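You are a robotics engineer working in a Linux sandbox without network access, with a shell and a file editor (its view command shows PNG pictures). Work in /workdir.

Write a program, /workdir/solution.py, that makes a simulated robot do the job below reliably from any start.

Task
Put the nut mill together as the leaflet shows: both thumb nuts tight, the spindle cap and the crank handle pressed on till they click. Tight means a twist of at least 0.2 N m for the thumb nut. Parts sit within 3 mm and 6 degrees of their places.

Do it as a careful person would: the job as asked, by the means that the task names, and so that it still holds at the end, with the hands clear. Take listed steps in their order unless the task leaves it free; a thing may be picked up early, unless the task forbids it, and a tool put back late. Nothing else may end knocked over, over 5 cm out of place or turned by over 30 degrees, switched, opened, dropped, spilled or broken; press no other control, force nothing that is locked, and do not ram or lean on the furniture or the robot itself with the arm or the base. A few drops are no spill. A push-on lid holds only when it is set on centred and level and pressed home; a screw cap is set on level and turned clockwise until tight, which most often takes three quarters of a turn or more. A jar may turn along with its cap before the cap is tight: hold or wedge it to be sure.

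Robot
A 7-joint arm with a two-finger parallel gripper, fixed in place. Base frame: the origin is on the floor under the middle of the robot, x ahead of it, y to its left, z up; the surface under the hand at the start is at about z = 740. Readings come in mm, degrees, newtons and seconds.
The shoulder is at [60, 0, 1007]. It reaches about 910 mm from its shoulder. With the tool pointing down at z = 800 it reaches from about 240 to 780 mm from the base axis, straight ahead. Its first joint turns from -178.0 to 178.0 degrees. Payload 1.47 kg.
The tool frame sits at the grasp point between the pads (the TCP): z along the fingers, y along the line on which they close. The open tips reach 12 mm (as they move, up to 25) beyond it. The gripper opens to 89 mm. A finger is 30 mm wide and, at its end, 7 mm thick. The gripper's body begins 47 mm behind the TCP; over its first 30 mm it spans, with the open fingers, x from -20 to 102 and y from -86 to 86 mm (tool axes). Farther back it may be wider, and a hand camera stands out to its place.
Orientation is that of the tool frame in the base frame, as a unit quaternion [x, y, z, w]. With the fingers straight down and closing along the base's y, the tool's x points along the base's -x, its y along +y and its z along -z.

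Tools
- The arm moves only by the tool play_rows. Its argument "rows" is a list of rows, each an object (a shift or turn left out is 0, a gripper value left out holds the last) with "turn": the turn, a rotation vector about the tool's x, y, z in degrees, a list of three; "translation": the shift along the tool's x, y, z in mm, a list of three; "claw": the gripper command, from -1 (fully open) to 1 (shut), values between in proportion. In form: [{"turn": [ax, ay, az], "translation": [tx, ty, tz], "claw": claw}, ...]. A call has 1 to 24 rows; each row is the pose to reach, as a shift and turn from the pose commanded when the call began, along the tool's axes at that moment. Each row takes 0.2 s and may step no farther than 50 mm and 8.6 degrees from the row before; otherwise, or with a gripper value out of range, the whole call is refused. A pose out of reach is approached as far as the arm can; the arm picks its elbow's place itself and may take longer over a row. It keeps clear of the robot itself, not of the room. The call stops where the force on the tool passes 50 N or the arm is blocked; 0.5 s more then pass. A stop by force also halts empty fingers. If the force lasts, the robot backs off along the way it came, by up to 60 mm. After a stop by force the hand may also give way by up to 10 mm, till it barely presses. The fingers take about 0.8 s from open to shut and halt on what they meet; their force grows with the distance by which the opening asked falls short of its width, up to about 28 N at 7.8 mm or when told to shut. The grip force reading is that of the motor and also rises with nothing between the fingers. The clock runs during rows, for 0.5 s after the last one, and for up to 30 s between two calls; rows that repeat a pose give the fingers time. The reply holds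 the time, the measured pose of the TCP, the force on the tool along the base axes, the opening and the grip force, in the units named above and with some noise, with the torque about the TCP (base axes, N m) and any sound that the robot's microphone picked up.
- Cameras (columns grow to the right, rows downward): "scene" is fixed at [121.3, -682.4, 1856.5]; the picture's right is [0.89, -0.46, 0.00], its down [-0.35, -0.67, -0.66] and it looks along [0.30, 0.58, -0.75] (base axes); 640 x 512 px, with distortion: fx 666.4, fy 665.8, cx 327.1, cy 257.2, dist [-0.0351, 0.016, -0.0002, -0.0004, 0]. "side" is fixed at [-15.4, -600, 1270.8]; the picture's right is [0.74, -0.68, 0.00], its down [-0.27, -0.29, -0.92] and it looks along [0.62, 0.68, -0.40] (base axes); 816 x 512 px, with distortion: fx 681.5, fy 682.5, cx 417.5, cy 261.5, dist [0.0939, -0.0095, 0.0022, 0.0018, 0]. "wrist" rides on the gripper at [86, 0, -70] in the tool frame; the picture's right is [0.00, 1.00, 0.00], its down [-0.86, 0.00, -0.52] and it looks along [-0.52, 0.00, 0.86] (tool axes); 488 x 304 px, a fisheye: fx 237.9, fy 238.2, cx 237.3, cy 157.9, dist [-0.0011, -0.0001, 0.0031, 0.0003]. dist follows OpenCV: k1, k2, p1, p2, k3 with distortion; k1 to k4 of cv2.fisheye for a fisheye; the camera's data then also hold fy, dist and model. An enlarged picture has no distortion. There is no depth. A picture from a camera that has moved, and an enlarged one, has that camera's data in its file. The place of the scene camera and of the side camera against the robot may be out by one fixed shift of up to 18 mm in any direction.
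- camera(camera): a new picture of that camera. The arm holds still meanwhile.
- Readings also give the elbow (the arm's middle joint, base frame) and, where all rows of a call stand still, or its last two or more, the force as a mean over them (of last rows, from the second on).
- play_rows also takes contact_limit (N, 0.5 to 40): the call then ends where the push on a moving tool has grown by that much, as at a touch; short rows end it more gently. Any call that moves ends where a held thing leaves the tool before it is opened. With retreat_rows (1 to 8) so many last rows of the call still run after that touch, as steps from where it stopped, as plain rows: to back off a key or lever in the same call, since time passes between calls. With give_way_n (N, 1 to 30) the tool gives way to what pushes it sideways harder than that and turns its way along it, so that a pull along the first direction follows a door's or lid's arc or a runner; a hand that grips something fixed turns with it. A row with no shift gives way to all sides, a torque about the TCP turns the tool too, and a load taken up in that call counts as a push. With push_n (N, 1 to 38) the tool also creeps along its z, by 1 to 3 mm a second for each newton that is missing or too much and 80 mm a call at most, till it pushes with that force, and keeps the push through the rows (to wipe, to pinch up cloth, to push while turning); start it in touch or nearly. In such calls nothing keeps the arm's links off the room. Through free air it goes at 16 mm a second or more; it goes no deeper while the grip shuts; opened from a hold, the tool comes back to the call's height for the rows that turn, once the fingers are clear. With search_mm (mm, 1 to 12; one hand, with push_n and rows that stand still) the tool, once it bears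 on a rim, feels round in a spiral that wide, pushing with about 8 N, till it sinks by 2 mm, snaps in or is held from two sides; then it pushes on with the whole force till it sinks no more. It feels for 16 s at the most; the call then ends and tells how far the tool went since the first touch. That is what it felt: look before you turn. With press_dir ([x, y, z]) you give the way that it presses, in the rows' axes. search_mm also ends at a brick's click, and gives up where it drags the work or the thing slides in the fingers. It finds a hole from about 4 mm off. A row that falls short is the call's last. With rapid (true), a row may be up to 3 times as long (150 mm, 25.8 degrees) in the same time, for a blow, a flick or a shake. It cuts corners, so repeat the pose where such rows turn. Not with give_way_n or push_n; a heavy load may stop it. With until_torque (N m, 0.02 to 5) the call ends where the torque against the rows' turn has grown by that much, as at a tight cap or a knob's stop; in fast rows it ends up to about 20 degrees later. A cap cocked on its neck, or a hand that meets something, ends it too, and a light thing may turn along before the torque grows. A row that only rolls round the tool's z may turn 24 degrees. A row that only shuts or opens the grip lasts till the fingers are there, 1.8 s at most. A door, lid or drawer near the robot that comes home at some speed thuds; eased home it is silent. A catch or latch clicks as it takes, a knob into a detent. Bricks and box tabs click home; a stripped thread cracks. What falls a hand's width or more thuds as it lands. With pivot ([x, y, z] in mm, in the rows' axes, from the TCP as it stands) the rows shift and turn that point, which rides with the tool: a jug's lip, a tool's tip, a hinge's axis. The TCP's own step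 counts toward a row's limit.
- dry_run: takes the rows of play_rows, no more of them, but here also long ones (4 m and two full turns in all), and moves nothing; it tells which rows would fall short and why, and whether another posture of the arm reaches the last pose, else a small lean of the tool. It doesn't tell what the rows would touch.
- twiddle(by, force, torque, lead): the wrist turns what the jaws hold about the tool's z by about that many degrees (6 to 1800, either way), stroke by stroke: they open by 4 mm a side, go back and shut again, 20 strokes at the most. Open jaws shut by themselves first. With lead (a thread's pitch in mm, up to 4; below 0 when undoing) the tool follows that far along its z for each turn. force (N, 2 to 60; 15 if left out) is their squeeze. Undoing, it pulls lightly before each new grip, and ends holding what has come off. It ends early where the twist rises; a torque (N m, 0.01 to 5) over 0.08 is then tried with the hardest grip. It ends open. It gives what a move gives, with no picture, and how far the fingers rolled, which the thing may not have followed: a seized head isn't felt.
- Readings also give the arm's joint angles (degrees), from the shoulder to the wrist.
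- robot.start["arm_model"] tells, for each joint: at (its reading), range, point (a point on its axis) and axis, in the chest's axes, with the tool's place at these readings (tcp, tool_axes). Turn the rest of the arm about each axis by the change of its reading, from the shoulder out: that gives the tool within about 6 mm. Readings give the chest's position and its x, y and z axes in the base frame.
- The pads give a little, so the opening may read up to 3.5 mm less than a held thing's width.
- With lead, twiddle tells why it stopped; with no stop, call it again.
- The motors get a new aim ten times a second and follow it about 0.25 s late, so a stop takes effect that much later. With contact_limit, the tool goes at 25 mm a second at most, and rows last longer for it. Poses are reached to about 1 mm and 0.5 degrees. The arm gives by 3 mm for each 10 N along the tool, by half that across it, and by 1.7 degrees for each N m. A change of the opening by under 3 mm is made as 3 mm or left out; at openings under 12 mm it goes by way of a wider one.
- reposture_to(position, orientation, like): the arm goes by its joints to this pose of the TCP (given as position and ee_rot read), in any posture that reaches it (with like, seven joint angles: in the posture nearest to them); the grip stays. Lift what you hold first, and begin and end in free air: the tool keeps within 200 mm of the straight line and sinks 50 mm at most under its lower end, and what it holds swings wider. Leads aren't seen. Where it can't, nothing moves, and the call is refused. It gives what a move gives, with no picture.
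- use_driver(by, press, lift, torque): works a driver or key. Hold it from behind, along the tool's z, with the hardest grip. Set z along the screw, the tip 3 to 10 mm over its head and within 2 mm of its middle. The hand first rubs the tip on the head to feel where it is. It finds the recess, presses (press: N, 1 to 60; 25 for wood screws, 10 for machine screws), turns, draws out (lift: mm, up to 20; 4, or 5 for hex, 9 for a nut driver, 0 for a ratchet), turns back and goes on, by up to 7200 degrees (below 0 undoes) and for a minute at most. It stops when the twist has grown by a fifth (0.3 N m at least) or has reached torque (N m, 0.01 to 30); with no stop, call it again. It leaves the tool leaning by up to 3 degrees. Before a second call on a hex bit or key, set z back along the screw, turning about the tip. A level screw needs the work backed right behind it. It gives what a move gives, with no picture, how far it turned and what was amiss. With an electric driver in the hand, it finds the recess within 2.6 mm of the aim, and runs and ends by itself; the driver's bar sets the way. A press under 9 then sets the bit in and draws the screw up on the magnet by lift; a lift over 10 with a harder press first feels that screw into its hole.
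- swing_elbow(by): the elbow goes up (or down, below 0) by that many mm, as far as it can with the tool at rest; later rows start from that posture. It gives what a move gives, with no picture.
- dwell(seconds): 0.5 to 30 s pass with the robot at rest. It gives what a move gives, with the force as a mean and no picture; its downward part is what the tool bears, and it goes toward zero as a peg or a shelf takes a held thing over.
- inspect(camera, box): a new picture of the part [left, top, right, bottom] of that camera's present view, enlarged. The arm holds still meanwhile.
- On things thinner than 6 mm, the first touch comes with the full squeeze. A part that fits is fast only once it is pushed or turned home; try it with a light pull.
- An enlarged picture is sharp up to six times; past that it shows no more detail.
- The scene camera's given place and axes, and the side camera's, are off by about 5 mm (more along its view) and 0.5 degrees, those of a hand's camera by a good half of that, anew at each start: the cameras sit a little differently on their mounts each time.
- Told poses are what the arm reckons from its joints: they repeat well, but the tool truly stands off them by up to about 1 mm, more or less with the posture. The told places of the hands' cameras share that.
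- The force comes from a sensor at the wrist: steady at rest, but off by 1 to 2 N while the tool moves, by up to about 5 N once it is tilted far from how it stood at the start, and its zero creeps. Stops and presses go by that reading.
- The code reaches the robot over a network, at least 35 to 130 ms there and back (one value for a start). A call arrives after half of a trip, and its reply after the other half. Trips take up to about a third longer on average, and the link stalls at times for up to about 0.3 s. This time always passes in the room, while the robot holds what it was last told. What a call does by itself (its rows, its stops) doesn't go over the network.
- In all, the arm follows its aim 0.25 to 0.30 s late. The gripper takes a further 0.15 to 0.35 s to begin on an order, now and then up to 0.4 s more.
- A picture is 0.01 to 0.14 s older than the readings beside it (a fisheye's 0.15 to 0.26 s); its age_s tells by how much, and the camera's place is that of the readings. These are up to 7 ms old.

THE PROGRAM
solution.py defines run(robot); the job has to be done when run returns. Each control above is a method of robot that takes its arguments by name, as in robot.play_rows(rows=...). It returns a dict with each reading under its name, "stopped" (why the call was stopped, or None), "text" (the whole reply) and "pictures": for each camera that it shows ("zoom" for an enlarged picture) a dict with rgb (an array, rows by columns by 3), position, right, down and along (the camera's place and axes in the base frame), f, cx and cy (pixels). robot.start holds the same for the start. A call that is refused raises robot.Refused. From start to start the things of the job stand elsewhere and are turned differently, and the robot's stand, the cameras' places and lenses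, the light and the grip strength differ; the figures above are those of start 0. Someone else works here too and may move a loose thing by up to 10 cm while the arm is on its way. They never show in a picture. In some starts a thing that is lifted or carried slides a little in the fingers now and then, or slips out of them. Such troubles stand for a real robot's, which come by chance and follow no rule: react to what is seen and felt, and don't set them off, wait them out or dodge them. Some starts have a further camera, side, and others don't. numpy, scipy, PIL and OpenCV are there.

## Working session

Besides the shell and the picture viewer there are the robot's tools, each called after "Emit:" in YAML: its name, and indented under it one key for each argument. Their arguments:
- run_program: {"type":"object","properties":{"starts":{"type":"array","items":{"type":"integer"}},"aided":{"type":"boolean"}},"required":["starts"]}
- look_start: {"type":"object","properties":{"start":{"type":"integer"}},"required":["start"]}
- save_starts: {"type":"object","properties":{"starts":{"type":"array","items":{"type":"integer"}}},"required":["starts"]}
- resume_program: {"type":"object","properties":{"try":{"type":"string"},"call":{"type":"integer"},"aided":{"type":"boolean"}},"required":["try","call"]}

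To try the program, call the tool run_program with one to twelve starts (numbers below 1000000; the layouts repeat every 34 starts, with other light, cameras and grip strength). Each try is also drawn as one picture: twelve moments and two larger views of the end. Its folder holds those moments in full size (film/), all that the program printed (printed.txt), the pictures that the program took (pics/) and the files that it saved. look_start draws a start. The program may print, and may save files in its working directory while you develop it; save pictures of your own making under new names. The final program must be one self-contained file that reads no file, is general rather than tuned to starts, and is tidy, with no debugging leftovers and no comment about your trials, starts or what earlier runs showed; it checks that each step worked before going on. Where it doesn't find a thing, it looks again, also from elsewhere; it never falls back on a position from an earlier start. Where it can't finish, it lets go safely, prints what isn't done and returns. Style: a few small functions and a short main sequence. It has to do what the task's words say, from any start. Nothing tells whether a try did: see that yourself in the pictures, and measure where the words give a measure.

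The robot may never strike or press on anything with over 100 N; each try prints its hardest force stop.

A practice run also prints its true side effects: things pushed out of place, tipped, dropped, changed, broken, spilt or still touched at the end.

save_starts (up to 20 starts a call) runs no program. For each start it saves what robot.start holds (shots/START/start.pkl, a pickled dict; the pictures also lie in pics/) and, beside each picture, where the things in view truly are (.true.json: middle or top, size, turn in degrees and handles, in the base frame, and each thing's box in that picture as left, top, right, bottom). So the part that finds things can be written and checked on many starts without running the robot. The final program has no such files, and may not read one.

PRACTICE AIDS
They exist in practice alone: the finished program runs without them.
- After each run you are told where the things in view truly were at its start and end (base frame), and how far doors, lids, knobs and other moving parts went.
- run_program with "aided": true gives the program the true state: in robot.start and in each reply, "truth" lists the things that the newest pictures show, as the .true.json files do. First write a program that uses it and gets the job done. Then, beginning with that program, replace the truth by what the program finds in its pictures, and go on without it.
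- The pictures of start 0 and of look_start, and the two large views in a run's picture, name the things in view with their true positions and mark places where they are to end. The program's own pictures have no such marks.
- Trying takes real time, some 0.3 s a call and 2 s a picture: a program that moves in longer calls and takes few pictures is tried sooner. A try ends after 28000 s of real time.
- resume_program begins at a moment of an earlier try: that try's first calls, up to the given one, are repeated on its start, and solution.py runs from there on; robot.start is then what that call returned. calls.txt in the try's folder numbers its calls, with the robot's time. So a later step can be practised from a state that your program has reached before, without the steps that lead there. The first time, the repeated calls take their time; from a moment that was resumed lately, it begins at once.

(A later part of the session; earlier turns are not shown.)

```bash
cd /workdir; cat src/a_geom.py src/b_shapes.py
```

```text
"""Puts the nut mill together, guided by edge models of its parts in the wrist camera."""
import collections
import contextlib
import functools
import itertools

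import cv2
import numpy as np
from scipy.spatial import ConvexHull
from scipy.spatial.transform import Rotation

TABLE = 740.0
UP = np.array([0.0, 0.0, 1.0])


# ---------------------------------------------------------------- poses (4 x 4; mm, degrees)

def frame(position=(0, 0, 0), turn=(0, 0, 0)):
    pose = np.eye(4)
    pose[:3, :3] = Rotation.from_rotvec(turn, degrees=True).as_matrix()
    pose[:3, 3] = position
    return pose


def flat(x=0.0, y=0.0, z=0.0, yaw=0.0):
    return frame((x, y, z), (0, 0, yaw))


def above(pose, height):
    return frame(height * UP) @ pose


def inv(pose):
    return np.linalg.inv(pose)


def apply(pose, points):
    return np.asarray(points, float) @ pose[:3, :3].T + pose[:3, 3]


def turn_of(pose):
    return Rotation.from_matrix(pose[:3, :3]).as_rotvec(degrees=True)


def yaw_of(pose):
    return np.degrees(np.arctan2(pose[1, 0], pose[0, 0]))


def tilt_of(pose):
    return np.degrees(np.arccos(np.clip(pose[2, 2], -1, 1)))


def bearing(point):
    return np.degrees(np.arctan2(point[1], point[0]))


def wrap(angle, period=360):
    return (angle + period / 2) % period - period / 2


def norm(vectors):
    return np.linalg.norm(vectors, axis=-1)


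def hand_pose(position, heading, lean=0.0):
    """Fingers down, camera side towards heading and raised by lean."""
    return flat(*position, heading) @ frame(turn=(0, -lean, 0)) @ frame(turn=(180, 0, 0))


# ---------------------------------------------------------------- shapes

class Shape:
    """Convex pieces that hide and obstruct, with the edges and outlines that a camera sees of them."""

    def __init__(self):
        self.hulls, self.cones = [], []
        self.edges = np.zeros((0, 6))
        self.skin = np.zeros((0, 3))
        self.tags = []  # dev

    def line(self, a, b):
        a, b = np.array(a, float), np.array(b, float)
        n = max(2, int(norm(b - a) / 2.5))
        points = a + np.outer((np.arange(n) + 0.5) / n, b - a)
        self.edges = np.r_[self.edges, np.c_[points, np.tile((b - a) / norm(b - a), (n, 1))]]
        self.tags += [('line', tuple(a.tolist()), tuple(b.tolist()))] * n  # dev
        return self

    def circle(self, radius, z, x=0.0, y=0.0):
        angle = np.linspace(0, 2 * np.pi, int(np.clip(4 * radius, 20, 80)), endpoint=False)
        c, s, o = np.cos(angle), np.sin(angle), 0 * angle
        self.edges = np.r_[self.edges, np.c_[x + radius * c, y + radius * s, z + o, -s, c, o]]
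        self.tags += [('circle', radius, z, x, y)] * len(c)  # dev
        return self

    def solid(self, corners):
        self.hulls.append(np.unique(ConvexHull(corners).equations.round(5), axis=0))
        return self

    def lump(self, corners):
        """A convex piece whose edges are not looked for."""
        for a, b in itertools.combinations(np.array(corners, float), 2):
            self.skin = np.r_[self.skin, np.linspace(a, b, int(norm(b - a) / 25) + 2)]
        return self.solid(corners)

    def box(self, xs, ys, zs, drawn=True):
        corners = np.array(list(itertools.product(xs, ys, zs)), float)
        for a, b in itertools.combinations(corners, 2):
            if np.count_nonzero(a != b) == 1:
                self.skin = np.r_[self.skin, np.linspace(a, b, int(norm(b - a) / 5) + 2)]
                if drawn:
                    self.line(a, b)
        return self.solid(corners)

    def lathe(self, profile, x=0.0, y=0.0):
        """A convex body of revolution from (radius, z) pairs."""
        angle = np.linspace(0, 2 * np.pi, 16, endpoint=False)

        def ring(r, z):
            return np.c_[x + r * np.cos(angle), y + r * np.sin(angle), z + 0 * angle]

        for low, high in zip(profile, profile[1:]):
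            if high[1] - low[1] > 3:
                self.cones.append((x, y, *low, *high))
            for r, z in np.linspace(low, high, int((high[1] - low[1]) / 6) + 2):
                self.skin = np.r_[self.skin, ring(r, z)[::1 if r > 7 else 4]]
        return self.solid(np.concatenate([ring(*p) for p in profile]))

    def turned(self, profile, x=0.0, y=0.0):
        for radius, z in profile:
            self.circle(radius, z, x, y)
        return self.lathe(profile, x, y)

    def tube(self, radius, height, bore, chamfer=0.8):
        self.circle(bore + chamfer, 0.5).circle(bore + chamfer, height)
        return self.turned([(radius, 0.5), (radius, height - chamfer), (radius - chamfer, height)])

    def add(self, other, pose):
        """Joins an upright shape on."""
        self.hulls += [planes @ inv(pose) for planes in other.hulls]
        self.edges = np.r_[self.edges, np.c_[apply(pose, other.edges[:, :3]), other.edges[:, 3:] @ pose[:3, :3].T]]
        self.skin = np.r_[self.skin, apply(pose, other.skin)]
        self.tags += other.tags  # dev
        for x, y, r0, z0, r1, z1 in other.cones:
            x, y, rise = apply(pose, (x, y, 0))
            self.cones.append((x, y, r0, z0 + rise, r1, z1 + rise))
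        return self

    @property
    def top(self):
        return self.skin[:, 2].max()

    def outline(self, eye):
        """Edge points with tangents, including the flanks of round pieces as seen from eye."""
        rows = [self.edges]
        self.cone_tags = []  # dev
        for x, y, r0, z0, r1, z1 in self.cones:
            slope = (r1 - r0) / (z1 - z0)
            cosine = (r0 + slope * (eye[2] - z0)) / (np.hypot(eye[0] - x, eye[1] - y) + 1e-9)
            for side in (-1, 1) if abs(cosine) < 0.9 else ():
                angle = np.arctan2(eye[1] - y, eye[0] - x) + side * np.arccos(cosine)
                along = np.array([slope * np.cos(angle), slope * np.sin(angle), 1])
                foot = np.array([x + r0 * np.cos(angle), y + r0 * np.sin(angle), z0])
                n = int(np.clip((z1 - z0) / 1.5, 3, 30))
                points = foot + np.outer((np.arange(n) + 0.5) / n * (z1 - z0), along)
                rows.append(np.c_[points, np.tile(along / norm(along), (n, 1))])
                self.cone_tags += [('cone', x, y, r0, z0, r1, z1)] * n  # dev
        return np.concatenate(rows)

    def hides(self, points, eye, margin):
        """Which points lie behind the shape, grown by margin, as seen from eye."""
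        hidden = np.zeros(len(points), bool)
        for planes in self.hulls:
            start = points @ planes[:, :3].T + planes[:, 3] - margin
            rate = (eye - points) @ planes[:, :3].T + 1e-9
            cross = -start / rate
            enter = np.where(rate < 0, cross, 0).max(1).clip(0)
            hidden |= enter < np.where(rate > 0, cross, 1).min(1).clip(None, 1)
        return hidden

    def distance(self, points):
        return np.min([(points @ h[:, :3].T + h[:, 3]).max(1) for h in self.hulls], 0)


def tip_reach(opening):
    """How far the finger tips stand beyond the TCP."""
    return np.sqrt(55 ** 2 - (opening / 2 - 9.5) ** 2) - 29.5


@functools.lru_cache(None)
def gripper_shape(opening, with_camera=True):
    shape, tip, pad = Shape(), tip_reach(opening), opening / 2
    knuckle = (53 + 0.73 * pad, tip - 66 - 0.3 * pad)
    for side in (-1, 1):
        for half, outline in (
                (16, [(pad, tip), (pad + 7.5, tip), (pad + 7.5, tip - 40), (pad, tip - 40)]),
                (9, [(pad + 7, tip - 8), (pad + 14, tip - 8), (pad + 14, tip - 40), (pad + 7, tip - 40)]),
                (16, [(pad + 2, tip - 39), (pad + 17, tip - 39), (pad + 17, tip - 50), (min(12, pad + 2), -50), (38, -50)]),
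                (9, [(pad + 17, tip - 42), (pad + 34, tip - 60), knuckle, (knuckle[0], knuckle[1] - 12), (45, -98), (38, -50)])):
            shape.lump([(x, side * y, z) for x in (-half, half) for y, z in outline])
    shape.lump([(x * half, y, z) for half, z in ((22, -47), (38, -140), (38, -230)) for x in (-1, 1) for y in (-51, 51)])
    if with_camera:
        shape.box((-57, -30), (-17, 17), (-121, -79), False).box((74, 111), (-15, 15), (-104, -64), False)
        shape.lump([(x, y, z) for x, z in ((35, -130), (35, -112), (85, -85), (85, -100)) for y in (-6, 6)])
    return shape


def leaflet_shape():
    shape, slope = Shape(), np.array([0, 0.5, 0.866])
    for up in (4, 12.5, 100, 188):
        shape.line(up * slope - (201, 0, 0), up * slope + (201, 0, 0))
    for x in (-210.5, -201, -120.8, -40.3, 40.3, 120.8, 201, 210.5):
        shape.line(12 * slope + (x, 0, 0), 188 * slope + (x, 0, 0))
    shape.skin = np.array([up * slope + (x, 0, 0) for x in (-211, 211) for up in range(0, 311, 10)])
    return shape.solid(np.r_[shape.skin, [(-211, 155, 0), (211, 155, 0)]])


STUD, STUD_TOP, WALL_TOP, FLOOR = 50.0, 170.0, 64.0, 10.0


def base_shape():
    shape = Shape().box((-66, 66), (-66, 66), (0, FLOOR)).box((-42, 42), (46.6, 57.3), (FLOOR, WALL_TOP))
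    for side in (-1, 1):
        shape.box((side * 42, side * 58), (-52, 57.3), (FLOOR, WALL_TOP))
        shape.turned([(3.9, WALL_TOP), (3.9, STUD_TOP - 1.4), (2.9, STUD_TOP)], side * STUD)
    return shape


def cup_shape():
    shape = Shape().box((-40, 40), (-46, 46), (0, 48)).box((-9, 9), (-68, -46), (16, 32), False)
    corners = [(-36, -42, 48), (36, -42, 48), (36, 42, 48), (-36, 42, 48)]
    for a, b in zip(corners, corners[1:] + corners[:1]):
        shape.line(a, b)
    return shape


def deck_shape():
    shape = Shape().box((-58, 58), (-52, 52), (0, 6)).circle(4.8, 6, -STUD).circle(4.8, 6, STUD)
    return shape.circle(23.3, 21).turned([(27, 6), (27, 20.2), (26.2, 21)])


def bridge_shape():
    return Shape().box((-64, 64), (-14, 14), (0, 8)).circle(5.6, 8).circle(4.8, 8, -STUD).circle(4.8, 8, STUD)


PIN, IN_STAND = 64.0, 7.0


def crank_shape():
    shape = Shape().tube(10.5, 15.5, 5.4).box((10, 75.5), (-7, 7), (0, 6.5))
    return shape.turned([(3.9, 6.5), (3.9, 32), (2.9, 33)], PIN)


def spindle_shape():
    shape = Shape().lathe([(4, 0), (4, 6)]).turned([(14.5, 6), (14.5, 10), (8, 34)])
    return shape.turned([(5, 34), (5, 130.5), (3.5, 132)])


def stand_shape():
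    return Shape().turned([(22, 0), (22, 13)])


def tip_shape(radius, face, chamfer):
    return Shape().circle(radius, -chamfer).circle(face, 0).lathe([(radius, -20), (radius, -chamfer), (face, 0)])


SHAPES = {
    "base": base_shape(), "cup": cup_shape(), "deck": deck_shape(), "bridge": bridge_shape(),
    "leaflet": leaflet_shape(), "crank": crank_shape(), "spindle": spindle_shape(),
    "stand": stand_shape(), "spindle in stand": spindle_shape().add(stand_shape(), flat(z=-IN_STAND)),
    "knob": Shape().lathe([(3.5, 0), (3.5, 11)]).turned([(3.5, 11), (8, 15), (8, 21.5)]),
    "stud tip": tip_shape(3.9, 2.9, 1.4), "spindle tip": tip_shape(5, 3.5, 1.5), "pin tip": tip_shape(3.9, 2.9, 1.1),
    "burr ring": Shape().tube(22, 28, 16, 1.2),
    "auger": Shape().circle(6.3, 32).turned([(9.4, 1), (9.5, 32)]),
    "hopper": Shape().circle(34.8, 52).circle(23, 0).turned([(26, 0), (26, 17)]).turned([(26, 17), (38, 37.5), (38, 52)]),
    "sleeve": Shape().tube(9.4, 74, 4.5),
    "nut": Shape().tube(13.4, 14, 4.3),
    "collar": Shape().tube(12, 12, 5.4),
    "red ring": Shape().tube(18, 11, 5.4),
    "cap": Shape().circle(11, 8.7).circle(5.2, 0.6).turned([(11, 0.6), (11, 13.5)]).lathe([(11, 13.5), (4, 18)]),
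    "handle": Shape().turned([(12.3, 0.5), (12.3, 26.1)]).circle(13.8, 32.5).circle(11.9, 39.7)
                     .lathe([(12, 27), (13.8, 32.5), (11.9, 39.7)]).lathe([(11.9, 39.7), (4, 43)]),
}
SYMMETRY = {"base": 360, "cup": 360, "crank": 360, "leaflet": 360, "deck": 180, "bridge": 180}


def on_side(height, slope=0.0):
    return frame((0, 0, TABLE + height), (0, 90 - slope, 0))


LYING = {
    "burr ring": [on_side(22)], "spindle": [on_side(15.25, -4.5)], "auger": [on_side(9.5)], "sleeve": [on_side(9.4)],
    "hopper": [on_side(24.7, 18), on_side(52, -90)], "nut": [on_side(13.4)], "collar": [on_side(12)],
    "red ring": [on_side(18)], "crank": [on_side(10.5) @ flat(yaw=yaw) for yaw in (-87, 87)],
    "cap": [on_side(11)], "handle": [on_side(12.3, 2.7)],
}
```

```bash
cd /workdir; cat src/c_fit.py src/d_hand.py
```

```text
# ---------------------------------------------------------------- measuring in pictures

class Thing:
    def __init__(self, kind, pose, shape=None):
        self.kind, self.pose, self.shape = kind, pose, shape or SHAPES[kind]

    @property
    def place(self):
        return self.pose[:3, 3]

    @property
    def skin(self):
        return apply(self.pose, self.shape.skin)

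    @property
    def middle(self):
        return (self.skin.min(0) + self.skin.max(0)) / 2

    @property
    def lying(self):
        return tilt_of(self.pose) > 45

    @property
    def oriented(self):
        """Whether it matters how the thing is turned on the table."""
        return abs(self.pose[2, 2]) < 0.7 or self.kind in SYMMETRY

    @property
    def upended(self):
        """The pose in which its two ends have changed places."""
        return self.pose @ frame(self.shape.top * UP, (180, 0, 0))

    @property
    def level(self):
        """A level frame at the thing's middle, relative to the thing."""
        return inv(self.pose) @ flat(*self.middle)


def camera_pose(picture):
    pose = np.eye(4)
    axes = np.array([picture["right"], picture["down"], picture["along"]]).T
    pose[:3, :3] = Rotation.from_matrix(axes).as_matrix()
    pose[:3, 3] = picture["position"]
    return pose


def edge_field(image, blur):
    """Edge direction as a doubled angle, of length near 1 on any clear edge."""
    gx, gy = (cv2.Sobel(image, -1, *order, scale=1 / 8) for order in ((1, 0), (0, 1)))
    xx, yy, xy = (cv2.transform(product, np.ones((1, 3))) for product in (gx * gx, gy * gy, gx * gy))
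    field = np.dstack([xx - yy, 2 * xy]) / (xx + yy + 0.035 ** 2)[..., None]
    return cv2.GaussianBlur(field, (0, 0), blur)


def sample(image, pixels):
    grid = pixels.reshape(len(pixels), -1, 2).astype(np.float32)
    values = cv2.remap(image, grid, None, cv2.INTER_LINEAR, borderMode=cv2.BORDER_REPLICATE)
    return values.reshape(*pixels.shape[:-1], -1)


class View:
    """An enlarged wrist picture. mount is the camera's pose on the tool, shared by all views."""

    def __init__(self, picture, tool, mount, opening):
        self.tool, self.mount, self.fingers = tool, mount, gripper_shape(round(opening), False)
        self.focal, self.centre = picture["f"], np.array([picture["cx"], picture["cy"]])
        self.image = cv2.GaussianBlur(np.log(picture["rgb"].astype(np.float32) + 20), (0, 0), 0.75)

    @property
    def camera(self):
        return self.tool @ self.mount

    def pixels(self, points):
        local = cv2.transform(np.reshape(points, (-1, 1, 3)), inv(self.camera)[:3]).reshape(np.shape(points))
        scale = self.focal / local[..., 2].clip(1)
        return np.stack([local[..., 0] * scale + self.centre[0], local[..., 1] * scale + self.centre[1]], -1)

    def scale(self, point):
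        """Pixels per mm at that point."""
        return self.focal / max(apply(inv(self.camera), point)[2], 1)

    def inside(self, pixels):
        u, v = pixels[..., 0], pixels[..., 1]
        return (u > 3) & (v > 3) & (u < self.image.shape[1] - 4) & (v < self.image.shape[0] - 4)

    def sees(self, points, others=()):
        seen = self.inside(self.pixels(points))
        for shape, pose in [(self.fingers, self.tool)] + [(t.shape, t.pose) for t in others]:
            back = inv(pose)
            seen[seen] = ~shape.hides(apply(back, points[seen]), apply(back, self.camera[:3, 3]), 1.0)
        return seen

    def edges(self, thing, others=()):
        """The thing's visible edge points and tangents, in its own frame."""
        eye = apply(inv(thing.pose), self.camera[:3, 3])
        rows = thing.shape.outline(eye)
        tags = np.array(thing.shape.tags + thing.shape.cone_tags + [None], object)[:-1]  # dev
        keep = ~thing.shape.hides(rows[:, :3], eye, -0.25)
        if thing.lying and thing.kind in ("spindle", "hopper", "handle", "cap"):  # from the side, only flanks and ends show
            keep &= (abs(rows[:, 5]) > 0.3) | (rows[:, 2] < 7.5) | (rows[:, 2] > thing.shape.top - 2)
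        keep &= self.sees(apply(thing.pose, rows[:, :3]), [t for t in others if t is not thing])
        self.tags = tags[keep]  # dev
        return rows[keep]

    def normals(self, pose, rows):
        pixels = self.pixels(apply(pose, rows[:, :3]))
        along = self.pixels(apply(pose, rows[:, :3] + 0.1 * rows[:, 3:])) - pixels
        return pixels, along[:, ::-1] * (1, -1) / (norm(along)[:, None] + 1e-9)

    def gaps(self, pixels, normals, reach):
        """Signed distance along each normal to the best picture edge within reach, and its weight."""
        steps = np.arange(-np.ceil(reach) - 1.5, np.ceil(reach) + 2, 0.5)
        line = pixels[:, None] + steps[:, None] * normals[:, None]
        along = (normals[:, ::-1] * (1, -1))[:, None]
        profile = sum(sample(self.image, line + k * along) for k in (-1.5, 0, 1.5)) / 3
        slope = norm(profile[:, 2:] - profile[:, :-2])
        left, mid, right = slope[:, :-2], slope[:, 1:-1], slope[:, 2:]
        offsets = steps[2:-2] + 0.25 * (left - right) / np.minimum(left + right - 2 * mid, -1e-9)
        worth = (mid >= left) * (mid > right) * mid ** 2 / (mid ** 2 + 0.03 ** 2)
        pick = np.arange(len(pixels)), (worth * mid ** 0.3 * np.exp(-(steps[2:-2] / reach) ** 2)).argmax(1)
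        return offsets[pick] * (worth[pick] > 0), worth[pick]


def twist_rows(points, directions):
    """How a shift and turn (degrees) of the points moves them along the directions."""
    return np.c_[directions, np.radians(np.cross(points, directions))]


ON_TABLE = (30, 30, 1e-3, 1e-4, 1e-4, 30)


def refine(things, views, others=(), slack=ON_TABLE, reaches=(2, 1.2, 0.8, 0.5, 0.4), calibrate=False, pivot=np.eye(4)):
    """Fits the things' poses, and if asked the camera mount, to the picture edges.

    slack is how far each shift and turn of the pivot is expected to be off. Returns the share of edge points met."""
    spread = np.r_[(5, 5, 5, 1, 1, 1) if calibrate else [1e-5] * 6, np.tile(slack, len(things))]
    total = np.zeros(len(spread))
    for reach in reaches:
        matrix, vector, met, seen = np.diag(spread ** -2.0), -total * spread ** -2.0, 0, 0
        for view, (k, thing) in itertools.product(views, enumerate(things)):
            rows = view.edges(thing, others)
            if len(rows) < 8:
                continue
            pixels, normals = view.normals(thing.pose, rows)
            width = max(reach * view.scale(thing.place), 1.5)
            gaps, worth = view.gaps(pixels, normals, width)
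            into = inv(view.camera) @ thing.pose
            local = apply(into, rows[:, :3])
            pull = np.c_[normals, -(normals * local[:, :2]).sum(1) / local[:, 2]] * view.focal / local[:, 2:]
            slopes = np.zeros((len(rows), len(spread)))
            slopes[:, :6] = -twist_rows(local, pull)
            slopes[:, 6 * k + 6:6 * k + 12] = twist_rows(apply(inv(pivot), rows[:, :3]), pull @ (into @ pivot)[:3, :3])
            weight = worth / (1 + (2 * gaps / width) ** 2) / width ** 2
            matrix += slopes.T @ (slopes * weight[:, None])
            vector += slopes.T @ (gaps * weight)
            met, seen = met + (worth * (abs(gaps) < width)).sum(), seen + len(rows)
        step = np.linalg.solve(matrix, vector)
        total += step
        views[0].mount[:] = views[0].mount @ frame(step[:3], step[3:6])
        for thing, change in zip(things, step[6:].reshape(-1, 6)):
            thing.pose = thing.pose @ pivot @ frame(change[:3], change[3:]) @ inv(pivot)
    return met / max(seen, 30)


def snap(thing, views, shifts, others=(), blur=1.0, pivot=np.eye(4)):
    """Moves the thing by the best of the shifts of the pivot; returns how well its edges then agree."""
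    score, count, shifts = np.zeros(len(shifts)), 0, pivot @ shifts @ inv(pivot)
    for view in views:
        rows = view.edges(thing, others)
        rows = rows[::len(rows) // 250 + 1]
        if len(rows) < 8:
            continue
        poses = thing.pose @ shifts
        pixels = view.pixels(rows[:, :3] @ poses[:, :3, :3].transpose(0, 2, 1) + poses[:, None, :3, 3])
        (left, top), (right, bottom) = (np.maximum(p, 0).astype(int) for p in (pixels.min((0, 1)) - 12, pixels.max((0, 1)) + 12))
        shrink = np.clip(1.2 / (blur * view.scale(thing.place)), 0.1, 1)
        small = cv2.resize(view.image[top:bottom, left:right], None, fx=shrink, fy=shrink, interpolation=cv2.INTER_AREA)
        found = sample(edge_field(cv2.GaussianBlur(small, (0, 0), 0.75 - shrink / 2), 0.8), (pixels - (left, top) + 0.5) * shrink - 0.5)
        nx, ny = view.normals(thing.pose, rows)[1].T
        score += found[..., 0] @ (nx * nx - ny * ny) + found[..., 1] @ (2 * nx * ny)
        count += len(rows)
    if count:
        thing.pose = thing.pose @ shifts[score.argmax()]
    return score.max() / max(count, 30 * len(views), 30)


def lifts(heights):
    return np.array([flat(z=z) for z in heights])


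def shift_grid(reach, step, yaws=(0,)):
    line = np.arange(-reach, reach + step / 2, step)
    shifts = np.repeat([flat(yaw=yaw) for yaw in yaws], len(line) ** 2, 0)
    shifts[:, :2, 3] = np.tile(list(itertools.product(line, line)), (len(yaws), 1))
    return shifts


# ---------------------------------------------------------------- the arm

SHOTS = []  # dev
class Mishap(Exception):
    """Something did not go as planned."""


def require(fact, otherwise):
    if not fact:
        raise Mishap(otherwise)


class Hand:
    """Moves the tool to poses in the base frame and takes pictures with the wrist camera."""

    def __init__(self, robot):
        self.robot, self.load, self.held, self.clicked = robot, None, None, False
        self.read(robot.start)
        self.aim = self.pose
        self.lens = robot.start["pictures"]["wrist"]
        self.mount = inv(self.pose) @ camera_pose(self.lens)

    def read(self, reply):
        self.reply = reply
        self.pose = frame(reply["position"], Rotation.from_quat(reply["ee_rot"]).as_rotvec(degrees=True))
        self.opening, self.joints = reply["gripper_width"], reply["joint angles"]
        self.force = np.array(reply.get("mean force", reply["contact_force"]))
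        self.clicked |= "snap" in reply["text"]
        if self.load:
            self.load.pose = self.pose @ self.held
        if extra(self): log("      >", [x[:150] for x in extra(self)], self.force, self.opening)  # dev
        return reply["stopped"]

    def do(self, control, **arguments):
        try:
            return self.read(getattr(self.robot, control)(**arguments))
        except self.robot.Refused as refusal:
            raise Mishap(f"the robot refuses: {refusal}") from None

    def follow(self, poses, opening=None, **options):
        """Plays the poses as rows; returns why the arm stopped, if it did."""
        for first in range(0, len(poses), 24):
            steps = inv(self.aim) @ np.array(poses[first:first + 24])
            rows = [{"translation": s[:3, 3].tolist(), "turn": turn_of(s).tolist()} for s in steps]
            if opening is not None:
                rows[0]["claw"] = float(np.clip(1 - opening / 44.5, -1, 1))
            stopped = self.do("play_rows", rows=rows, **options)
            self.aim = self.pose if stopped else self.aim @ steps[-1]
            if self.load and (self.opening < self.least or "left the tool" in str(stopped)):
                self.load = None
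                raise Mishap("the part has slipped out of the fingers")
            if stopped:
                return stopped
        return None

    def travel(self, poses, opening=None):
        """A move through free air that ends at rest."""
        stopped = self.follow(poses + poses[-1:] * 2, opening)
        require(not stopped, stopped)
        if norm(self.pose[:3, 3] - self.aim[:3, 3]) > 8:
            self.aim = self.pose
            raise Mishap("the arm does not get there")

    def line(self, goal, step=30, opening=None):
        self.travel(straight(self.aim, goal, step), opening)

    def rise(self, height):
        """Goes up until the TCP is that high over the table, gently at first."""
        total = TABLE + height - self.aim[2, 3]
        if total > 1:
            heights = [h for h in (6, 14, 24, 38) if h < total] + list(np.arange(total, 38, -30)[::-1])
            self.travel([raised(self.aim, h) for h in heights or [total]])

    def swing(self, goal, opening=None):
        """Goes round the arm's column, and keeps the wrist off the end of its travel."""
        start, end = polar(self.aim), polar(goal)
        start[3] += 360 * round((-self.joints[6] - start[3]) / 360)
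        change = abs(end - start)
        n = int(max(np.hypot(norm(change[1:3]), np.radians(change[0]) * max(start[1], end[1])) / 40,
                    norm([abs((end - start)[[0, 3]].sum()), change[4]]) / 7.5)) + 1
        way = [raised(hand_pose(apply(flat(yaw=azimuth), (radius, 0, z)), azimuth + roll, lean), 0)
               for azimuth, radius, z, roll, lean in np.linspace(start, end, n + 1)[1:-1]]
        self.travel([pose for leg in zip([self.aim] + way, way + [goal]) for pose in straight(*leg, 45)], opening)

    def feel(self, goal, step, limit):
        """Goes straight towards the goal; tells whether something stopped the tool."""
        stopped = self.follow(straight(self.aim, goal, step), contact_limit=limit)
        self.follow([self.aim] * 2)
        log("      feel", bool(stopped), "left", (self.pose - goal)[:3, 3], "f", self.force, self.opening)  # dev
        return bool(stopped)

    def meets(self, goal, step, limit):
        """Like feel, but a touch counts only if it is felt again on going on slowly."""
        return self.feel(goal, step, limit) and self.feel(goal, 1, limit)

    def grasp(self, thing, grip):
        """Shuts the fingers, which centres the thing between them."""
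        self.follow([self.aim], 0)
        log("   grasped", self.opening, self.force)  # dev
        require(abs(self.opening - grip.width) < 3, f"the {thing.kind} is not in the fingers")
        held = inv(self.pose) @ thing.pose
        self.load, self.held, self.least = thing, frame((0, -(held @ grip.tool)[1, 3], 0)) @ held, grip.width / 2
        self.clicked, self.taken_from = False, thing.pose
        self.pads = flat(*apply(grip.tool, (0, 0, tip_reach(grip.width) - 6)), bearing(grip.tool[:3, 1]) + 90)

    def release(self):
        self.load = None
        self.follow([self.aim], open_for(self.opening))

    def twiddle(self, **how):
        """Turns the load, which stays where it is; returns why the turning stopped, if it did."""
        self.load = None
        stopped = self.do("twiddle", **how)
        self.aim = self.pose
        return stopped

    def bring(self, pose):
        """The tool pose that puts the load at that pose."""
        return pose @ inv(self.held)

    def untwist(self, goal):
        """Takes the goal pose in the arm's plain posture, elbow up."""
        azimuth, _, _, roll, _ = polar(goal)
        self.do("reposture_to", position=goal[:3, 3].tolist(), like=[azimuth, -5, 0, 105, 0, 70, -roll],
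                orientation=Rotation.from_matrix(goal[:3, :3]).as_quat().tolist())
        self.aim = goal

    def twisted(self):
        """Whether the elbow has drifted out of the plane between shoulder and tool."""
        return abs(apply(flat(yaw=-bearing(self.pose[:3, 3])), self.reply["elbow"])[1]) > 45 or abs(self.joints[2]) > 60

    def picture(self, box):
        picture = self.robot.inspect(camera="wrist", box=[int(v) for v in box])["pictures"]["zoom"]
        SHOTS.append((self.pose, self.opening))  # dev
        return View(picture, self.pose, self.mount, self.opening)

    def look(self, thing, margin):
        """An enlarged picture of the thing and margin mm around it."""
        local = apply(inv(self.pose @ self.mount), thing.skin)
        off_axis = norm(local[:, :2]) + 1e-9
        pixels = local[:, :2] * (np.arctan2(off_axis, local[:, 2]) / off_axis * self.lens["f"])[:, None]
        pixels += self.lens["cx"], self.lens["cy"]
        pad = max(margin * self.lens["f"] / norm(local).min(), 12)
        size = np.array(self.lens["rgb"].shape[1::-1])
        return self.picture([*np.clip(pixels.min(0) - pad, 0, size - 40), *np.clip(pixels.max(0) + pad, 40, size)])


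def straight(start, goal, step=30):
    shift, turn = goal[:3, 3] - start[:3, 3], turn_of(inv(start) @ goal)
    n = int(max(norm(shift) / step, norm(turn) / 8)) + 1
    return [frame(shift * k / n) @ start @ frame(turn=turn * k / n) for k in range(1, n + 1)]


def polar(pose):
    """Azimuth, radius, height, roll against the arm's plane and lean of a tool pose."""
    azimuth, heading = bearing(pose[:3, 3]), bearing(pose[:3, 1]) + 90
    return np.array([azimuth, norm(pose[:2, 3]), pose[2, 3], wrap(heading - azimuth), np.degrees(np.arcsin(pose[2, 0]))])
```

```bash
cd /workdir; cat src/f_plan.py src/h_work.py
```

```text
# ---------------------------------------------------------------- choosing grips

# A hold: the part's width there, how far up the part the finger tips end, its place on it, the step between headings.
Hold = collections.namedtuple("Hold", "width low x y turn", defaults=(0, 0, 15))
HOLDS = {
    "cup": [Hold(4, 36.5, 0, -44, 180), Hold(4, 30, 0, 44, 180)], "deck": [Hold(54, 8)], "burr ring": [Hold(44, 17)],
    "spindle": [Hold(10, 104)], "auger": [Hold(20, 17)], "sleeve": [Hold(19, 52)], "hopper": [Hold(76, 40)],
    "bridge": [Hold(28, 1.5, 0, 0, 180)], "nut": [Hold(27, 2)], "collar": [Hold(24, 2)],
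    "red ring": [Hold(36, 1.5)], "crank": [Hold(21, 2, turn=180), Hold(13, 1.5, 32, 0, 180), Hold(21, 8)],
    "cap": [Hold(22, 2)], "handle": [Hold(27, 12)],
}
DRAG_HOLDS = {"bridge": [Hold(28, 1.5, x, 0, 180) for x in (-48, 48, -56, 56)]}
Grip = collections.namedtuple("Grip", "cost width tool goal")
LEANS = (0, 8, 15, 22, 30, 38)
SHOULDER = np.array([60.0, 0.0, 1007.0])


def top_grips(holds, leans=LEANS, base=np.eye(4)):
    """Yields a handicap, a width and tool poses on the part. A leaning finger holds it near its lower corner."""
    for (rank, hold), lean in itertools.product(enumerate(holds), leans):
        inset = min(9, 25 * np.sin(np.radians(lean)))
        place = hold.x, hold.y, hold.low + (15 - inset) * np.sin(np.radians(lean))
        yield 3 * rank ** 0.5 + lean / 4, hold.width, [
            base @ hand_pose(place, heading, lean) @ frame((inset, 0, -tip_reach(hold.width)))
            for heading in range(0, 360, hold.turn)]


def across(width, *heights):
    return [(width, frame((0, 0, z))) for z in heights]


def endwise(length, x=0):
    return [(length, frame((x, 0, length / 2), (90, 0, 0)))]


# Where a fallen part can be pinched: its width there, and a frame whose y is the line on which the fingers close.
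PINCHES = {
    "burr ring": across(44, 15) + endwise(28), "spindle": across(10, 62, 80, 104), "auger": across(20, 17) + endwise(32),
    "sleeve": across(19, 45, 62, 25) + endwise(74), "hopper": across(76, 44) + across(52, 9),
    "nut": across(27, 8, 5) + endwise(14), "collar": across(24, 7) + endwise(12), "red ring": across(36, 6) + endwise(11),
    "crank": endwise(6.5, 32) + [(8, frame((PIN, 0, 21), (0, 0, 90)))] + endwise(15.5),
    "cap": across(22, 7.5) + endwise(18), "handle": across(27, 20) + endwise(43),
}


def side_grips(part, rest):
    """Like top_grips, for a fallen part that is to be put into the rest pose. It may be let go a little above that."""
    poses = part.pose, rest
    for (rank, (width, pinch)), pitch, flip in itertools.product(enumerate(PINCHES[part.kind]), range(5, 360, 10), (0, 180)):
        turned, options = pinch @ frame(turn=(0, pitch, 0)) @ flat(yaw=flip), []
        if all(tilt_of(pose @ turned) > 121 and abs((pose @ turned)[2, 1]) < 0.1 for pose in poses):
            for depth, aside in itertools.product((10, 7, 4.5, 2.5), np.linspace(-10, 10, 9)):
                tool = turned @ frame((aside, 0, depth - tip_reach(width)))
                now, then = (apply(pose @ tool, [(x, 0, tip_reach(width)) for x in (-15, 15)])[:, 2].min() - TABLE for pose in poses)
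                if now > 1.2 and then > -8:
                    options.append((rank - depth / 3 + aside ** 2 / 40 + max(0, 1 - then) / 3 + 3.4, tool))
        for handicap, tool in sorted(options, key=lambda option: option[0]):
            if straddles(part.shape, tool, width, poses):
                yield handicap + (180 - tilt_of(part.pose @ tool)) / 20, width, [tool]
                break


def straddles(shape, tool, width, poses):
    """Whether the open fingers can come down over the shape in those poses, and shut without meeting it elsewhere."""
    local = apply(inv(tool), shape.skin)
    passing = np.concatenate([local - rise * (pose @ tool)[2, :3] for pose in poses for rise in (0, 12, 25, 45)])
    return gripper_shape(width + 2).distance(local).min() > 0 and gripper_shape(open_for(width)).distance(passing).min() > 2


def open_for(width):
    return int(np.clip(width + 12, 20, 89))


def wrist_of(tool):
    flange = tool[:3, 3] - 247 * tool[:3, 2]
    outward = np.r_[flange[:2] - SHOULDER[:2], 0]
    outward -= tool[:3, 2] * (outward @ tool[:3, 2])
    return flange - 76 * outward / norm(outward)


def stretch(tool):
    """By how many mm the pose lies beyond the arm's easy reach."""
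    return norm(wrist_of(tool) - SHOULDER) - 640


def forearm(tool):
    wrist = wrist_of(tool)
    elbow = (wrist + SHOULDER) / 2 + UP * np.sqrt(max(322 ** 2 - norm(wrist - SHOULDER) ** 2 / 4, 0))
    return np.linspace(wrist, elbow, 8)


def raised(tool, rise):
    """The pose lifted, and drawn in where the arm does not reach so high."""
    lifted = above(tool, rise)
    while stretch(lifted) > 0:
        lifted = frame(apply(flat(yaw=bearing(tool[:3, 3])), (-2, 0, 0))) @ lifted
    return lifted


class Room:
    """The known things; for each cell how far it is outside the work area and whether it is cluttered; and the tool
    poses at which a grip has failed."""

    def __init__(self, things, outside, clutter, failed=()):
        self.things, self.outside, self.clutter, self.failed = things, outside, clutter, failed
        self.skin = np.concatenate([thing.skin for thing in things])

    def clearance(self, tool, opening):
        """The least room between the arm and the obstacles on its way down to the pose."""
        hand, near = gripper_shape(opening), self.skin[norm(self.skin[:, :2] - tool[:2, 3]) < 260]
        room = min(30, norm(self.skin[:, None] - forearm(tool)).min() - 55)
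        for pose in (raised(tool, rise) for rise in (0, 12, 25, 45, 70, 100, 140)):
            local = apply(inv(pose), near)
            room = hand.distance(local[(abs(local - (25, 0, 0)) < (115, 125, 260)).all(1) & (local[:, 2] < 55)]).min(initial=room)
            for sheet in (thing for thing in self.things if thing.kind == "leaflet"):
                room = min(room, sheet.shape.distance(apply(inv(sheet.pose) @ pose, hand.skin)).min() - 4)
            if room < 1:
                break
        return room

    def cost(self, tool, opening):
        """How awkward it is to bring the tool there; infinite where it cannot go."""
        roll, lean = polar(tool)[3:]
        body = gripper_shape(opening).skin
        body = apply(tool, body[body[:, 2] < -45])
        cluttered = abs(lean) > 32 and at_cells(self.clutter, body)[body[:, 2] < TABLE + 70].any()
        if (stretch(tool) > 0 or norm(wrist_of(tool)[:2]) < 185 or abs(roll) > 162 - abs(lean) / 4 or tilt_of(tool) < 119
                or body[:, 2].min() < TABLE + 8 or cluttered):
            return np.inf
        room = self.clearance(tool, opening)
        strain = abs(roll) / 180 + max(0, stretch(tool) + 15) / 10 + max(0, -lean) / 20
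        repeats = sum(norm((tool - old)[:3, 3]) < 15 and norm(turn_of(inv(old) @ tool)) < 25 for old in self.failed)
        return np.inf if room < 1 else strain + 20 / room + 8 * repeats

    def free(self):
        """For every other cell, how far it is from the nearest thing or the edge of the work area."""
        free = 18 - self.outside[::2, ::2]
        for thing, height in itertools.product(self.things, (3, 45)):
            points = plane(height, CELLS[::2, ::2]).reshape(-1, 3)
            free = np.minimum(free, thing.shape.distance(apply(inv(thing.pose), points)).reshape(free.shape))
        return free.astype(np.float32)

    def places(self, kind, rest):
        """Free poses for a part in the rest pose: the roomiest for each way it may be turned, then the next best."""
        cells, rounds = CELLS[::2, ::2], [[] for _ in range(8)]
        for yaw in range(0, 360, 30):
            part = Thing(kind, flat(yaw=yaw) @ rest)
            outline = ((part.skin - part.middle)[:, :2] / (2 * CELL) + 20).round().astype(np.int32)
            free = cv2.erode(self.free, cv2.fillConvexPoly(np.zeros((41, 41), np.uint8), cv2.convexHull(outline), 1))
            worth = np.minimum(free, 40) + free / 50 - 0.2 * np.maximum(abs(norm(cells) - 550) - 120, 0)
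            for places in rounds:
                spot = np.unravel_index(np.where(free > 6, worth, -np.inf).argmax(), free.shape)
                if free[spot] > 6:
                    places.append(flat(*cells[spot] - part.middle[:2]) @ part.pose)
                free[norm(cells - cells[spot]) < 60] = 0
        return rounds


def plan_grip(part, goals, room, grips=None):
    """The best grip that suits both where the part is and one of the goal poses, or None."""
    best = Grip(40, None, None, None)
    for handicap, width, tools in grips or (side_grips(part, flat(z=TABLE)) if part.lying else top_grips(HOLDS[part.kind])):
        if handicap + 1 > best.cost:
            continue
        costs = [handicap + room.cost(part.pose @ tool, open_for(width)) for tool in tools]
        for k in np.argsort(costs)[:None if part.oriented else 1]:
            for goal in goals if costs[k] + 0.6 < best.cost else ():
                cost = costs[k] + room.cost(goal @ tools[k], open_for(width))
                if cost < best.cost:
                    best = Grip(cost, width, tools[k], goal)
    return best if best.width else None


def turns_of(kind, pose):
    """The poses in which an upright part sits the same."""
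    return [pose @ flat(yaw=yaw) for yaw in range(0, 360, SYMMETRY.get(kind, 15))]


def plan_move(part, rest, room, good):
    """A grip that puts the part into the rest pose at a free place that is good, or None."""
    holds = []
    for handicap, width, tools in side_grips(part, rest) if part.lying else top_grips(HOLDS[part.kind]):
        spins = [np.eye(4)] if part.oriented else turns_of(part.kind, np.eye(4))
        for tool in tools if part.oriented else tools[:1]:
            costs = [handicap + room.cost(part.pose @ spin @ tool, open_for(width)) for spin in spins]
            if min(costs) < 40:
                holds.append((min(costs), width, tool, spins[np.argmin(costs)]))
    holds = sorted(holds, key=lambda hold: hold[0])[:8]
    for places in room.places(part.kind, rest) if holds else ():
        grips = [min((Grip(cost + room.cost(place @ tool, open_for(width)), width, spin @ tool, place @ inv(spin))
                      for cost, width, tool, spin in holds), key=lambda grip: grip.cost) for place in places]
        for grip, place in sorted(zip(grips, places), key=lambda option: option[0].cost):
            if grip.cost < 40 and good(Thing(part.kind, place)):
                return grip
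    return None


def plan_righting(part, seats, room):
    """The next grip on the part's way from its head to its side, its foot and its seat; or None."""
    if tilt_of(part.pose) > 135:
        return plan_move(part, on_side(part.shape.skin[:, 0].max()), room, bool)
    if part.kind == "spindle":
        return plan_grip(part, seats, room)
    return plan_move(part, flat(z=TABLE), room, lambda moved: plan_grip(moved, seats, room, top_grips(HOLDS[part.kind], (0,))))


def plan_drag(part, seats, room):
    """A grip, too weak to lift the part, that slides it a short way to where it can be held well; or None."""
    for distance, heading in itertools.product((30, 45, 60, 80, 100) * (part.kind in DRAG_HOLDS), range(0, 360, 30)):
        shift = apply(flat(yaw=heading), (distance, 0, 0))
        moved = Thing(part.kind, frame(shift) @ part.pose)
        passing = [Thing(t.kind, frame(-k * shift) @ t.pose, t.shape) for t in room.things for k in np.linspace(0, 1, 6)]
        if (at_cells(room.outside, moved.skin).max() < 18
                and min(t.shape.distance(apply(inv(t.pose), part.skin)).min() for t in passing) > 4
                and plan_grip(moved, seats, room, top_grips(HOLDS[part.kind], LEANS[:2]))):
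            if grip := plan_grip(part, [part.pose], Room(passing, room.outside, room.clutter), top_grips(DRAG_HOLDS[part.kind])):
                return grip._replace(goal=moved.pose)
    return None


# ---------------------------------------------------------------- handling parts

CRUISE, BRIDGE_TOP = 285.0, 154.0
DROOP = frame((0, 0, 0.6), (0, 3.6, 0))


def at_height(tool, height):
    return raised(tool, TABLE + height - tool[2, 3])


def take(bench, part, grip):
    """Comes down on the part, measuring it on the way, and grips it."""
    hand = bench.hand
    bench.failed.append(part.pose @ grip.tool)
    hand.swing(at_height(part.pose @ grip.tool, CRUISE), open_for(grip.width))
    clear = part.skin[:, 2].max() - apply(part.pose @ grip.tool, (0, 0, tip_reach(grip.width)))[2]
    require(bench.sight(part, 8), f"the {part.kind} is not at its place")
    hand.line(raised(part.pose @ grip.tool, clear + 25))
    require(bench.sight(part, 4), f"the {part.kind} has moved")
    hand.line(raised(part.pose @ grip.tool, clear + 10))
    require(not hand.meets(part.pose @ grip.tool, 4, 6), f"something is in the way of the {part.kind}")
    require(bench.sight(part, 3), f"the {part.kind} has moved")
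    hand.grasp(part, grip)
    bench.failed.pop()
    if part.shape is SHAPES["spindle in stand"]:
        part.shape = SHAPES["spindle"]
        bench.things.append(Thing("stand", above(part.pose, -IN_STAND)))


def carry_over(bench, pose):
    """Carries the load over that pose, higher than the mill."""
    hand = bench.hand
    body = np.r_[apply(hand.held, hand.load.shape.skin), gripper_shape(round(hand.opening)).skin]
    height = bench.mill.shape.top + 40 - min((body @ tool[2, :3]).min() for tool in (hand.aim, hand.bring(pose)))
    hand.rise(height)
    hand.swing(at_height(hand.bring(pose), height))
    bench.sight_load()


def set_down(bench, place):
    hand = bench.hand
    carry_over(bench, place)
    hand.line(raised(hand.bring(place), 30))
    bench.sight_load()
    if not hand.meets(hand.bring(above(place, 12)), 4, 5):
        hand.meets(hand.bring(above(place, -1.5)), 1, 4)
    part = hand.load
    hand.release()
    part.pose = place


def make_room(bench, part, seats):
    """Moves a part that no grip can take straight to its seat."""
    hand, room = bench.hand, bench.room(part)
    grip = plan_righting(part, seats, room)
    if not grip and part.lying:
        grip = plan_move(part, part.pose, room, lambda moved: plan_righting(moved, seats, room))
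    if grip:
        log("regrip", part.kind, float(grip.cost), polar(part.pose @ grip.tool), polar(grip.goal @ grip.tool))  # dev
        take(bench, part, grip)
        set_down(bench, grip.goal)
    elif grip := plan_drag(part, seats, room):
        log("drag", part.kind, float(grip.cost), polar(part.pose @ grip.tool), polar(grip.goal @ grip.tool))  # dev
        take(bench, part, grip)
        hand.feel(above(hand.bring(grip.goal), 1), 3, 6)
        hand.release()
    require(grip, f"the {part.kind} cannot be gripped where it is")
    hand.rise(CRUISE)
    if part.lying:
        bench.search(part)


def height_over(seat, thing):
    return apply(inv(seat), thing.place)[2]


def line_up(bench, step, seat):
    """Holds the part over its seat and measures both; returns the pose that the part is to take."""
    hand, mill = bench.hand, bench.mill
    hand.line(hand.bring(mill.pose @ seat @ flat(z=step.entry + (36 if step.guide else 22))))
    require(bench.sight(mill, 8), "the mill has moved")
    goal = mill.pose @ seat
    tip = step.guide and Thing(step.guide, goal @ flat(z=step.entry))
    if tip and bench.sight(tip, 2 if step.guide == "stud tip" else 3, [hand.load]):
        goal[:3, 3] = apply(tip.pose, (0, 0, -step.entry))
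    bench.sight_load()
    return goal


def lower(hand, step, goal):
    """Lowers the part until it is stopped or at its seat; tells whether it has gone in."""
    end = step.short or -1.5
    hand.line(hand.bring(goal @ flat(z=step.entry + 12)))
    for height, pace, limit in ((step.entry - 6, 1.2, 4), (end + 7, 4, 8), (end, 1, 6)):
        tool = hand.bring(goal @ flat(z=max(height, end)))
        if tool[2, 3] < hand.pose[2, 3] - 1 and hand.meets(tool, pace, limit):
            break
    log("   lowered to", float(height_over(goal, hand.load)))  # dev
    return height_over(goal, hand.load) < step.short + step.play


def insert(bench, step, seat):
    """Carries the part to the mill and into its seat. Where it meets a rim, aims again a little aside."""
    hand, mill = bench.hand, bench.mill
    carry_over(bench, mill.pose @ seat)
    if not bench.sight(mill, 8):
        bench.search(mill)
        carry_over(bench, mill.pose @ seat)
    for aside in ((0, 0, 0), (0, 0, 0), (0.9, 0, 0), (-0.9, 0, 0), (0, 0.9, 0), (0, -0.9, 0)):
        goal = frame(hand.aim[:3, :3] @ aside) @ line_up(bench, step, seat)
        if lower(hand, step, goal):
            return
        hand.feel(frame((step.entry + 10 - height_over(goal, hand.load)) * goal[:3, 2]) @ hand.aim, 4, 20)
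    raise Mishap(f"the {step.kind} does not go in")


def slide_back(bench):
    bench.hand.line(above(bench.hand.aim, 2))
    bench.hand.feel(frame(5 * bench.mill.pose[:3, 1]) @ bench.hand.aim, 1, 3)


def tighten(bench):
    """Screws the nut tight. One that lies on the bridge and still spins freely is upside down, and comes off again."""
    hand, nut = bench.hand, bench.hand.load
    gap = height_over(bench.mill.pose, nut) - BRIDGE_TOP
    for _ in range(2 if gap < 3 else 5):
        if stopped := hand.twiddle(by=1800, force=15, torque=0.3, lead=1.25):
            break
    if gap < 3 and not stopped and (grip := plan_move(nut, flat(z=TABLE), bench.room(nut), bool)):
        hand.rise(CRUISE)
        take(bench, nut, grip)
        set_down(bench, grip.goal)
        nut.pose = nut.upended
    require("twist" in str(stopped), "the nut does not get tight")


def press(bench):
    hand = bench.hand
    free = hand.force
    for _ in range(12):
        if not hand.clicked and norm(hand.force - free) < 30:
            hand.feel(frame(-3 * hand.load.pose[:3, 2]) @ hand.aim, 1, 20)
    log("   pressed", (inv(bench.mill.pose) @ hand.load.pose)[:3, 3], hand.clicked, hand.force)  # dev
    hand.line(hand.pose)
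    require(hand.clicked, f"the {hand.load.kind} does not click")


def press_and_align(bench):
    """Presses the handle on, and by it turns the crank into line with the bridge."""
    hand, mill = bench.hand, bench.mill
    press(bench)
    off = bearing(apply(inv(mill.pose), hand.load.place))
    log("   crank off", float(off))  # dev
    if abs(off) > 2:
        turns = np.linspace(0, -off, int(abs(off) / 3) + 2)
        hand.travel([mill.pose @ flat(yaw=turn) @ inv(mill.pose) @ hand.aim for turn in turns])


# ---------------------------------------------------------------- the job

# A step: the part's seat on the base; how high over it the part meets the mill; the tip that it goes over; how high
# the hand has to let go; how much higher the part may stop and still be in; and what is done with it then.
Step = collections.namedtuple("Step", "kind seat entry guide short play finish", defaults=(None, 0, 2.5, None))
STEPS = [
    Step("cup", flat(z=12), 54, finish=slide_back),
    Step("deck", flat(z=66), 104),
    Step("burr ring", flat(z=72), 15),
    Step("spindle", flat(z=68), 32),
    Step("auger", flat(z=102), 98, "spindle tip", short=11),
    Step("sleeve", flat(-STUD, 0, 72), 98, "stud tip"),
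    Step("sleeve", flat(STUD, 0, 72), 98, "stud tip"),
    Step("hopper", flat(z=87), 113, short=11),
    Step("bridge", flat(z=146), 54),
    Step("nut", flat(-STUD, 0, BRIDGE_TOP), 16, "stud tip", play=12, finish=tighten),
    Step("nut", flat(STUD, 0, BRIDGE_TOP), 16, "stud tip", play=12, finish=tighten),
    Step("collar", flat(z=BRIDGE_TOP), 46, "spindle tip"),
    Step("red ring", flat(z=166), 34, "spindle tip"),
    Step("crank", flat(z=177), 23, "spindle tip"),
    Step("cap", flat(z=194), 6, "spindle tip", play=5, finish=press),
    Step("handle", flat(z=177) @ DROOP @ flat(PIN, 0, 7), 26, "pin tip", play=12, finish=press_and_align),
]


def resting(step):
    """Where the part lies once it is let go: the crank hangs a little on the spindle."""
    return step.seat @ DROOP if step.kind == "crank" else step.seat


def mount(bench, step, part):
    """Takes the part from where it is to its seat, fastens it and lets go."""
    hand, mill = bench.hand, bench.mill
    seat = flat(y=-5) @ step.seat if step.kind == "cup" else step.seat
    if step.kind == "handle":
        seat = flat(yaw=bench.crank_turn(flat(z=177) @ DROOP)) @ seat
    for _ in range(5):
        bench.relax_arm()
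        seats = turns_of(step.kind, mill.pose @ seat @ flat(z=step.short))
        grips = top_grips(HOLDS["nut"], (0,)) if step.kind == "nut" else None
        if grip := (step.kind == "spindle" or not part.lying) and plan_grip(part, seats, bench.room(part), grips):
            break
        make_room(bench, part, seats)
    require(grip, f"the {step.kind} cannot be gripped where it is")
    log("plan", step.kind, float(grip.cost), polar(part.pose @ grip.tool), polar(grip.goal @ grip.tool))  # dev
    seat = inv(mill.pose) @ grip.goal @ flat(z=-step.short)
    take(bench, part, grip)
    if not (bench.over_mill(part) and height_over(mill.pose @ seat, part) < step.play):
        insert(bench, step, seat)
    if step.finish:
        step.finish(bench)
    hand.release()
    hand.line(above(hand.aim, 25), 8)


def back_off(bench):
    """Puts down what the hand holds and takes the hand out of the way."""
    hand = bench.hand
    with contextlib.suppress(Mishap):
        if hand.load and norm(hand.load.place - hand.taken_from[:3, 3]) > 5:
            set_down(bench, hand.taken_from)
    hand.release()
    hand.rise(CRUISE)


def fit(bench, step):
    """Fits one part and sees that it sits. After a mishap, finds the part again and starts over."""
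    part = bench.part(step.kind)
    for _ in range(12):
        try:
            mount(bench, step, part)
            fastened = True
        except Mishap as mishap:
            log("MISHAP", mishap, bool(bench.hand.load), "hand at", (inv(bench.mill.pose) @ bench.hand.pose)[:3, 3], versus(bench.hand, part, True))  # dev
            print(f"{mishap}; looking again")
            back_off(bench)
            fastened = not step.finish
        height = bench.locate(part, resting(step), step.entry + 6)
        if fastened and height < 2.5:
            bench.hand.rise(CRUISE)
            return bench.join(part, step.seat)
    raise Mishap(f"the {step.kind} could not be fitted")
```

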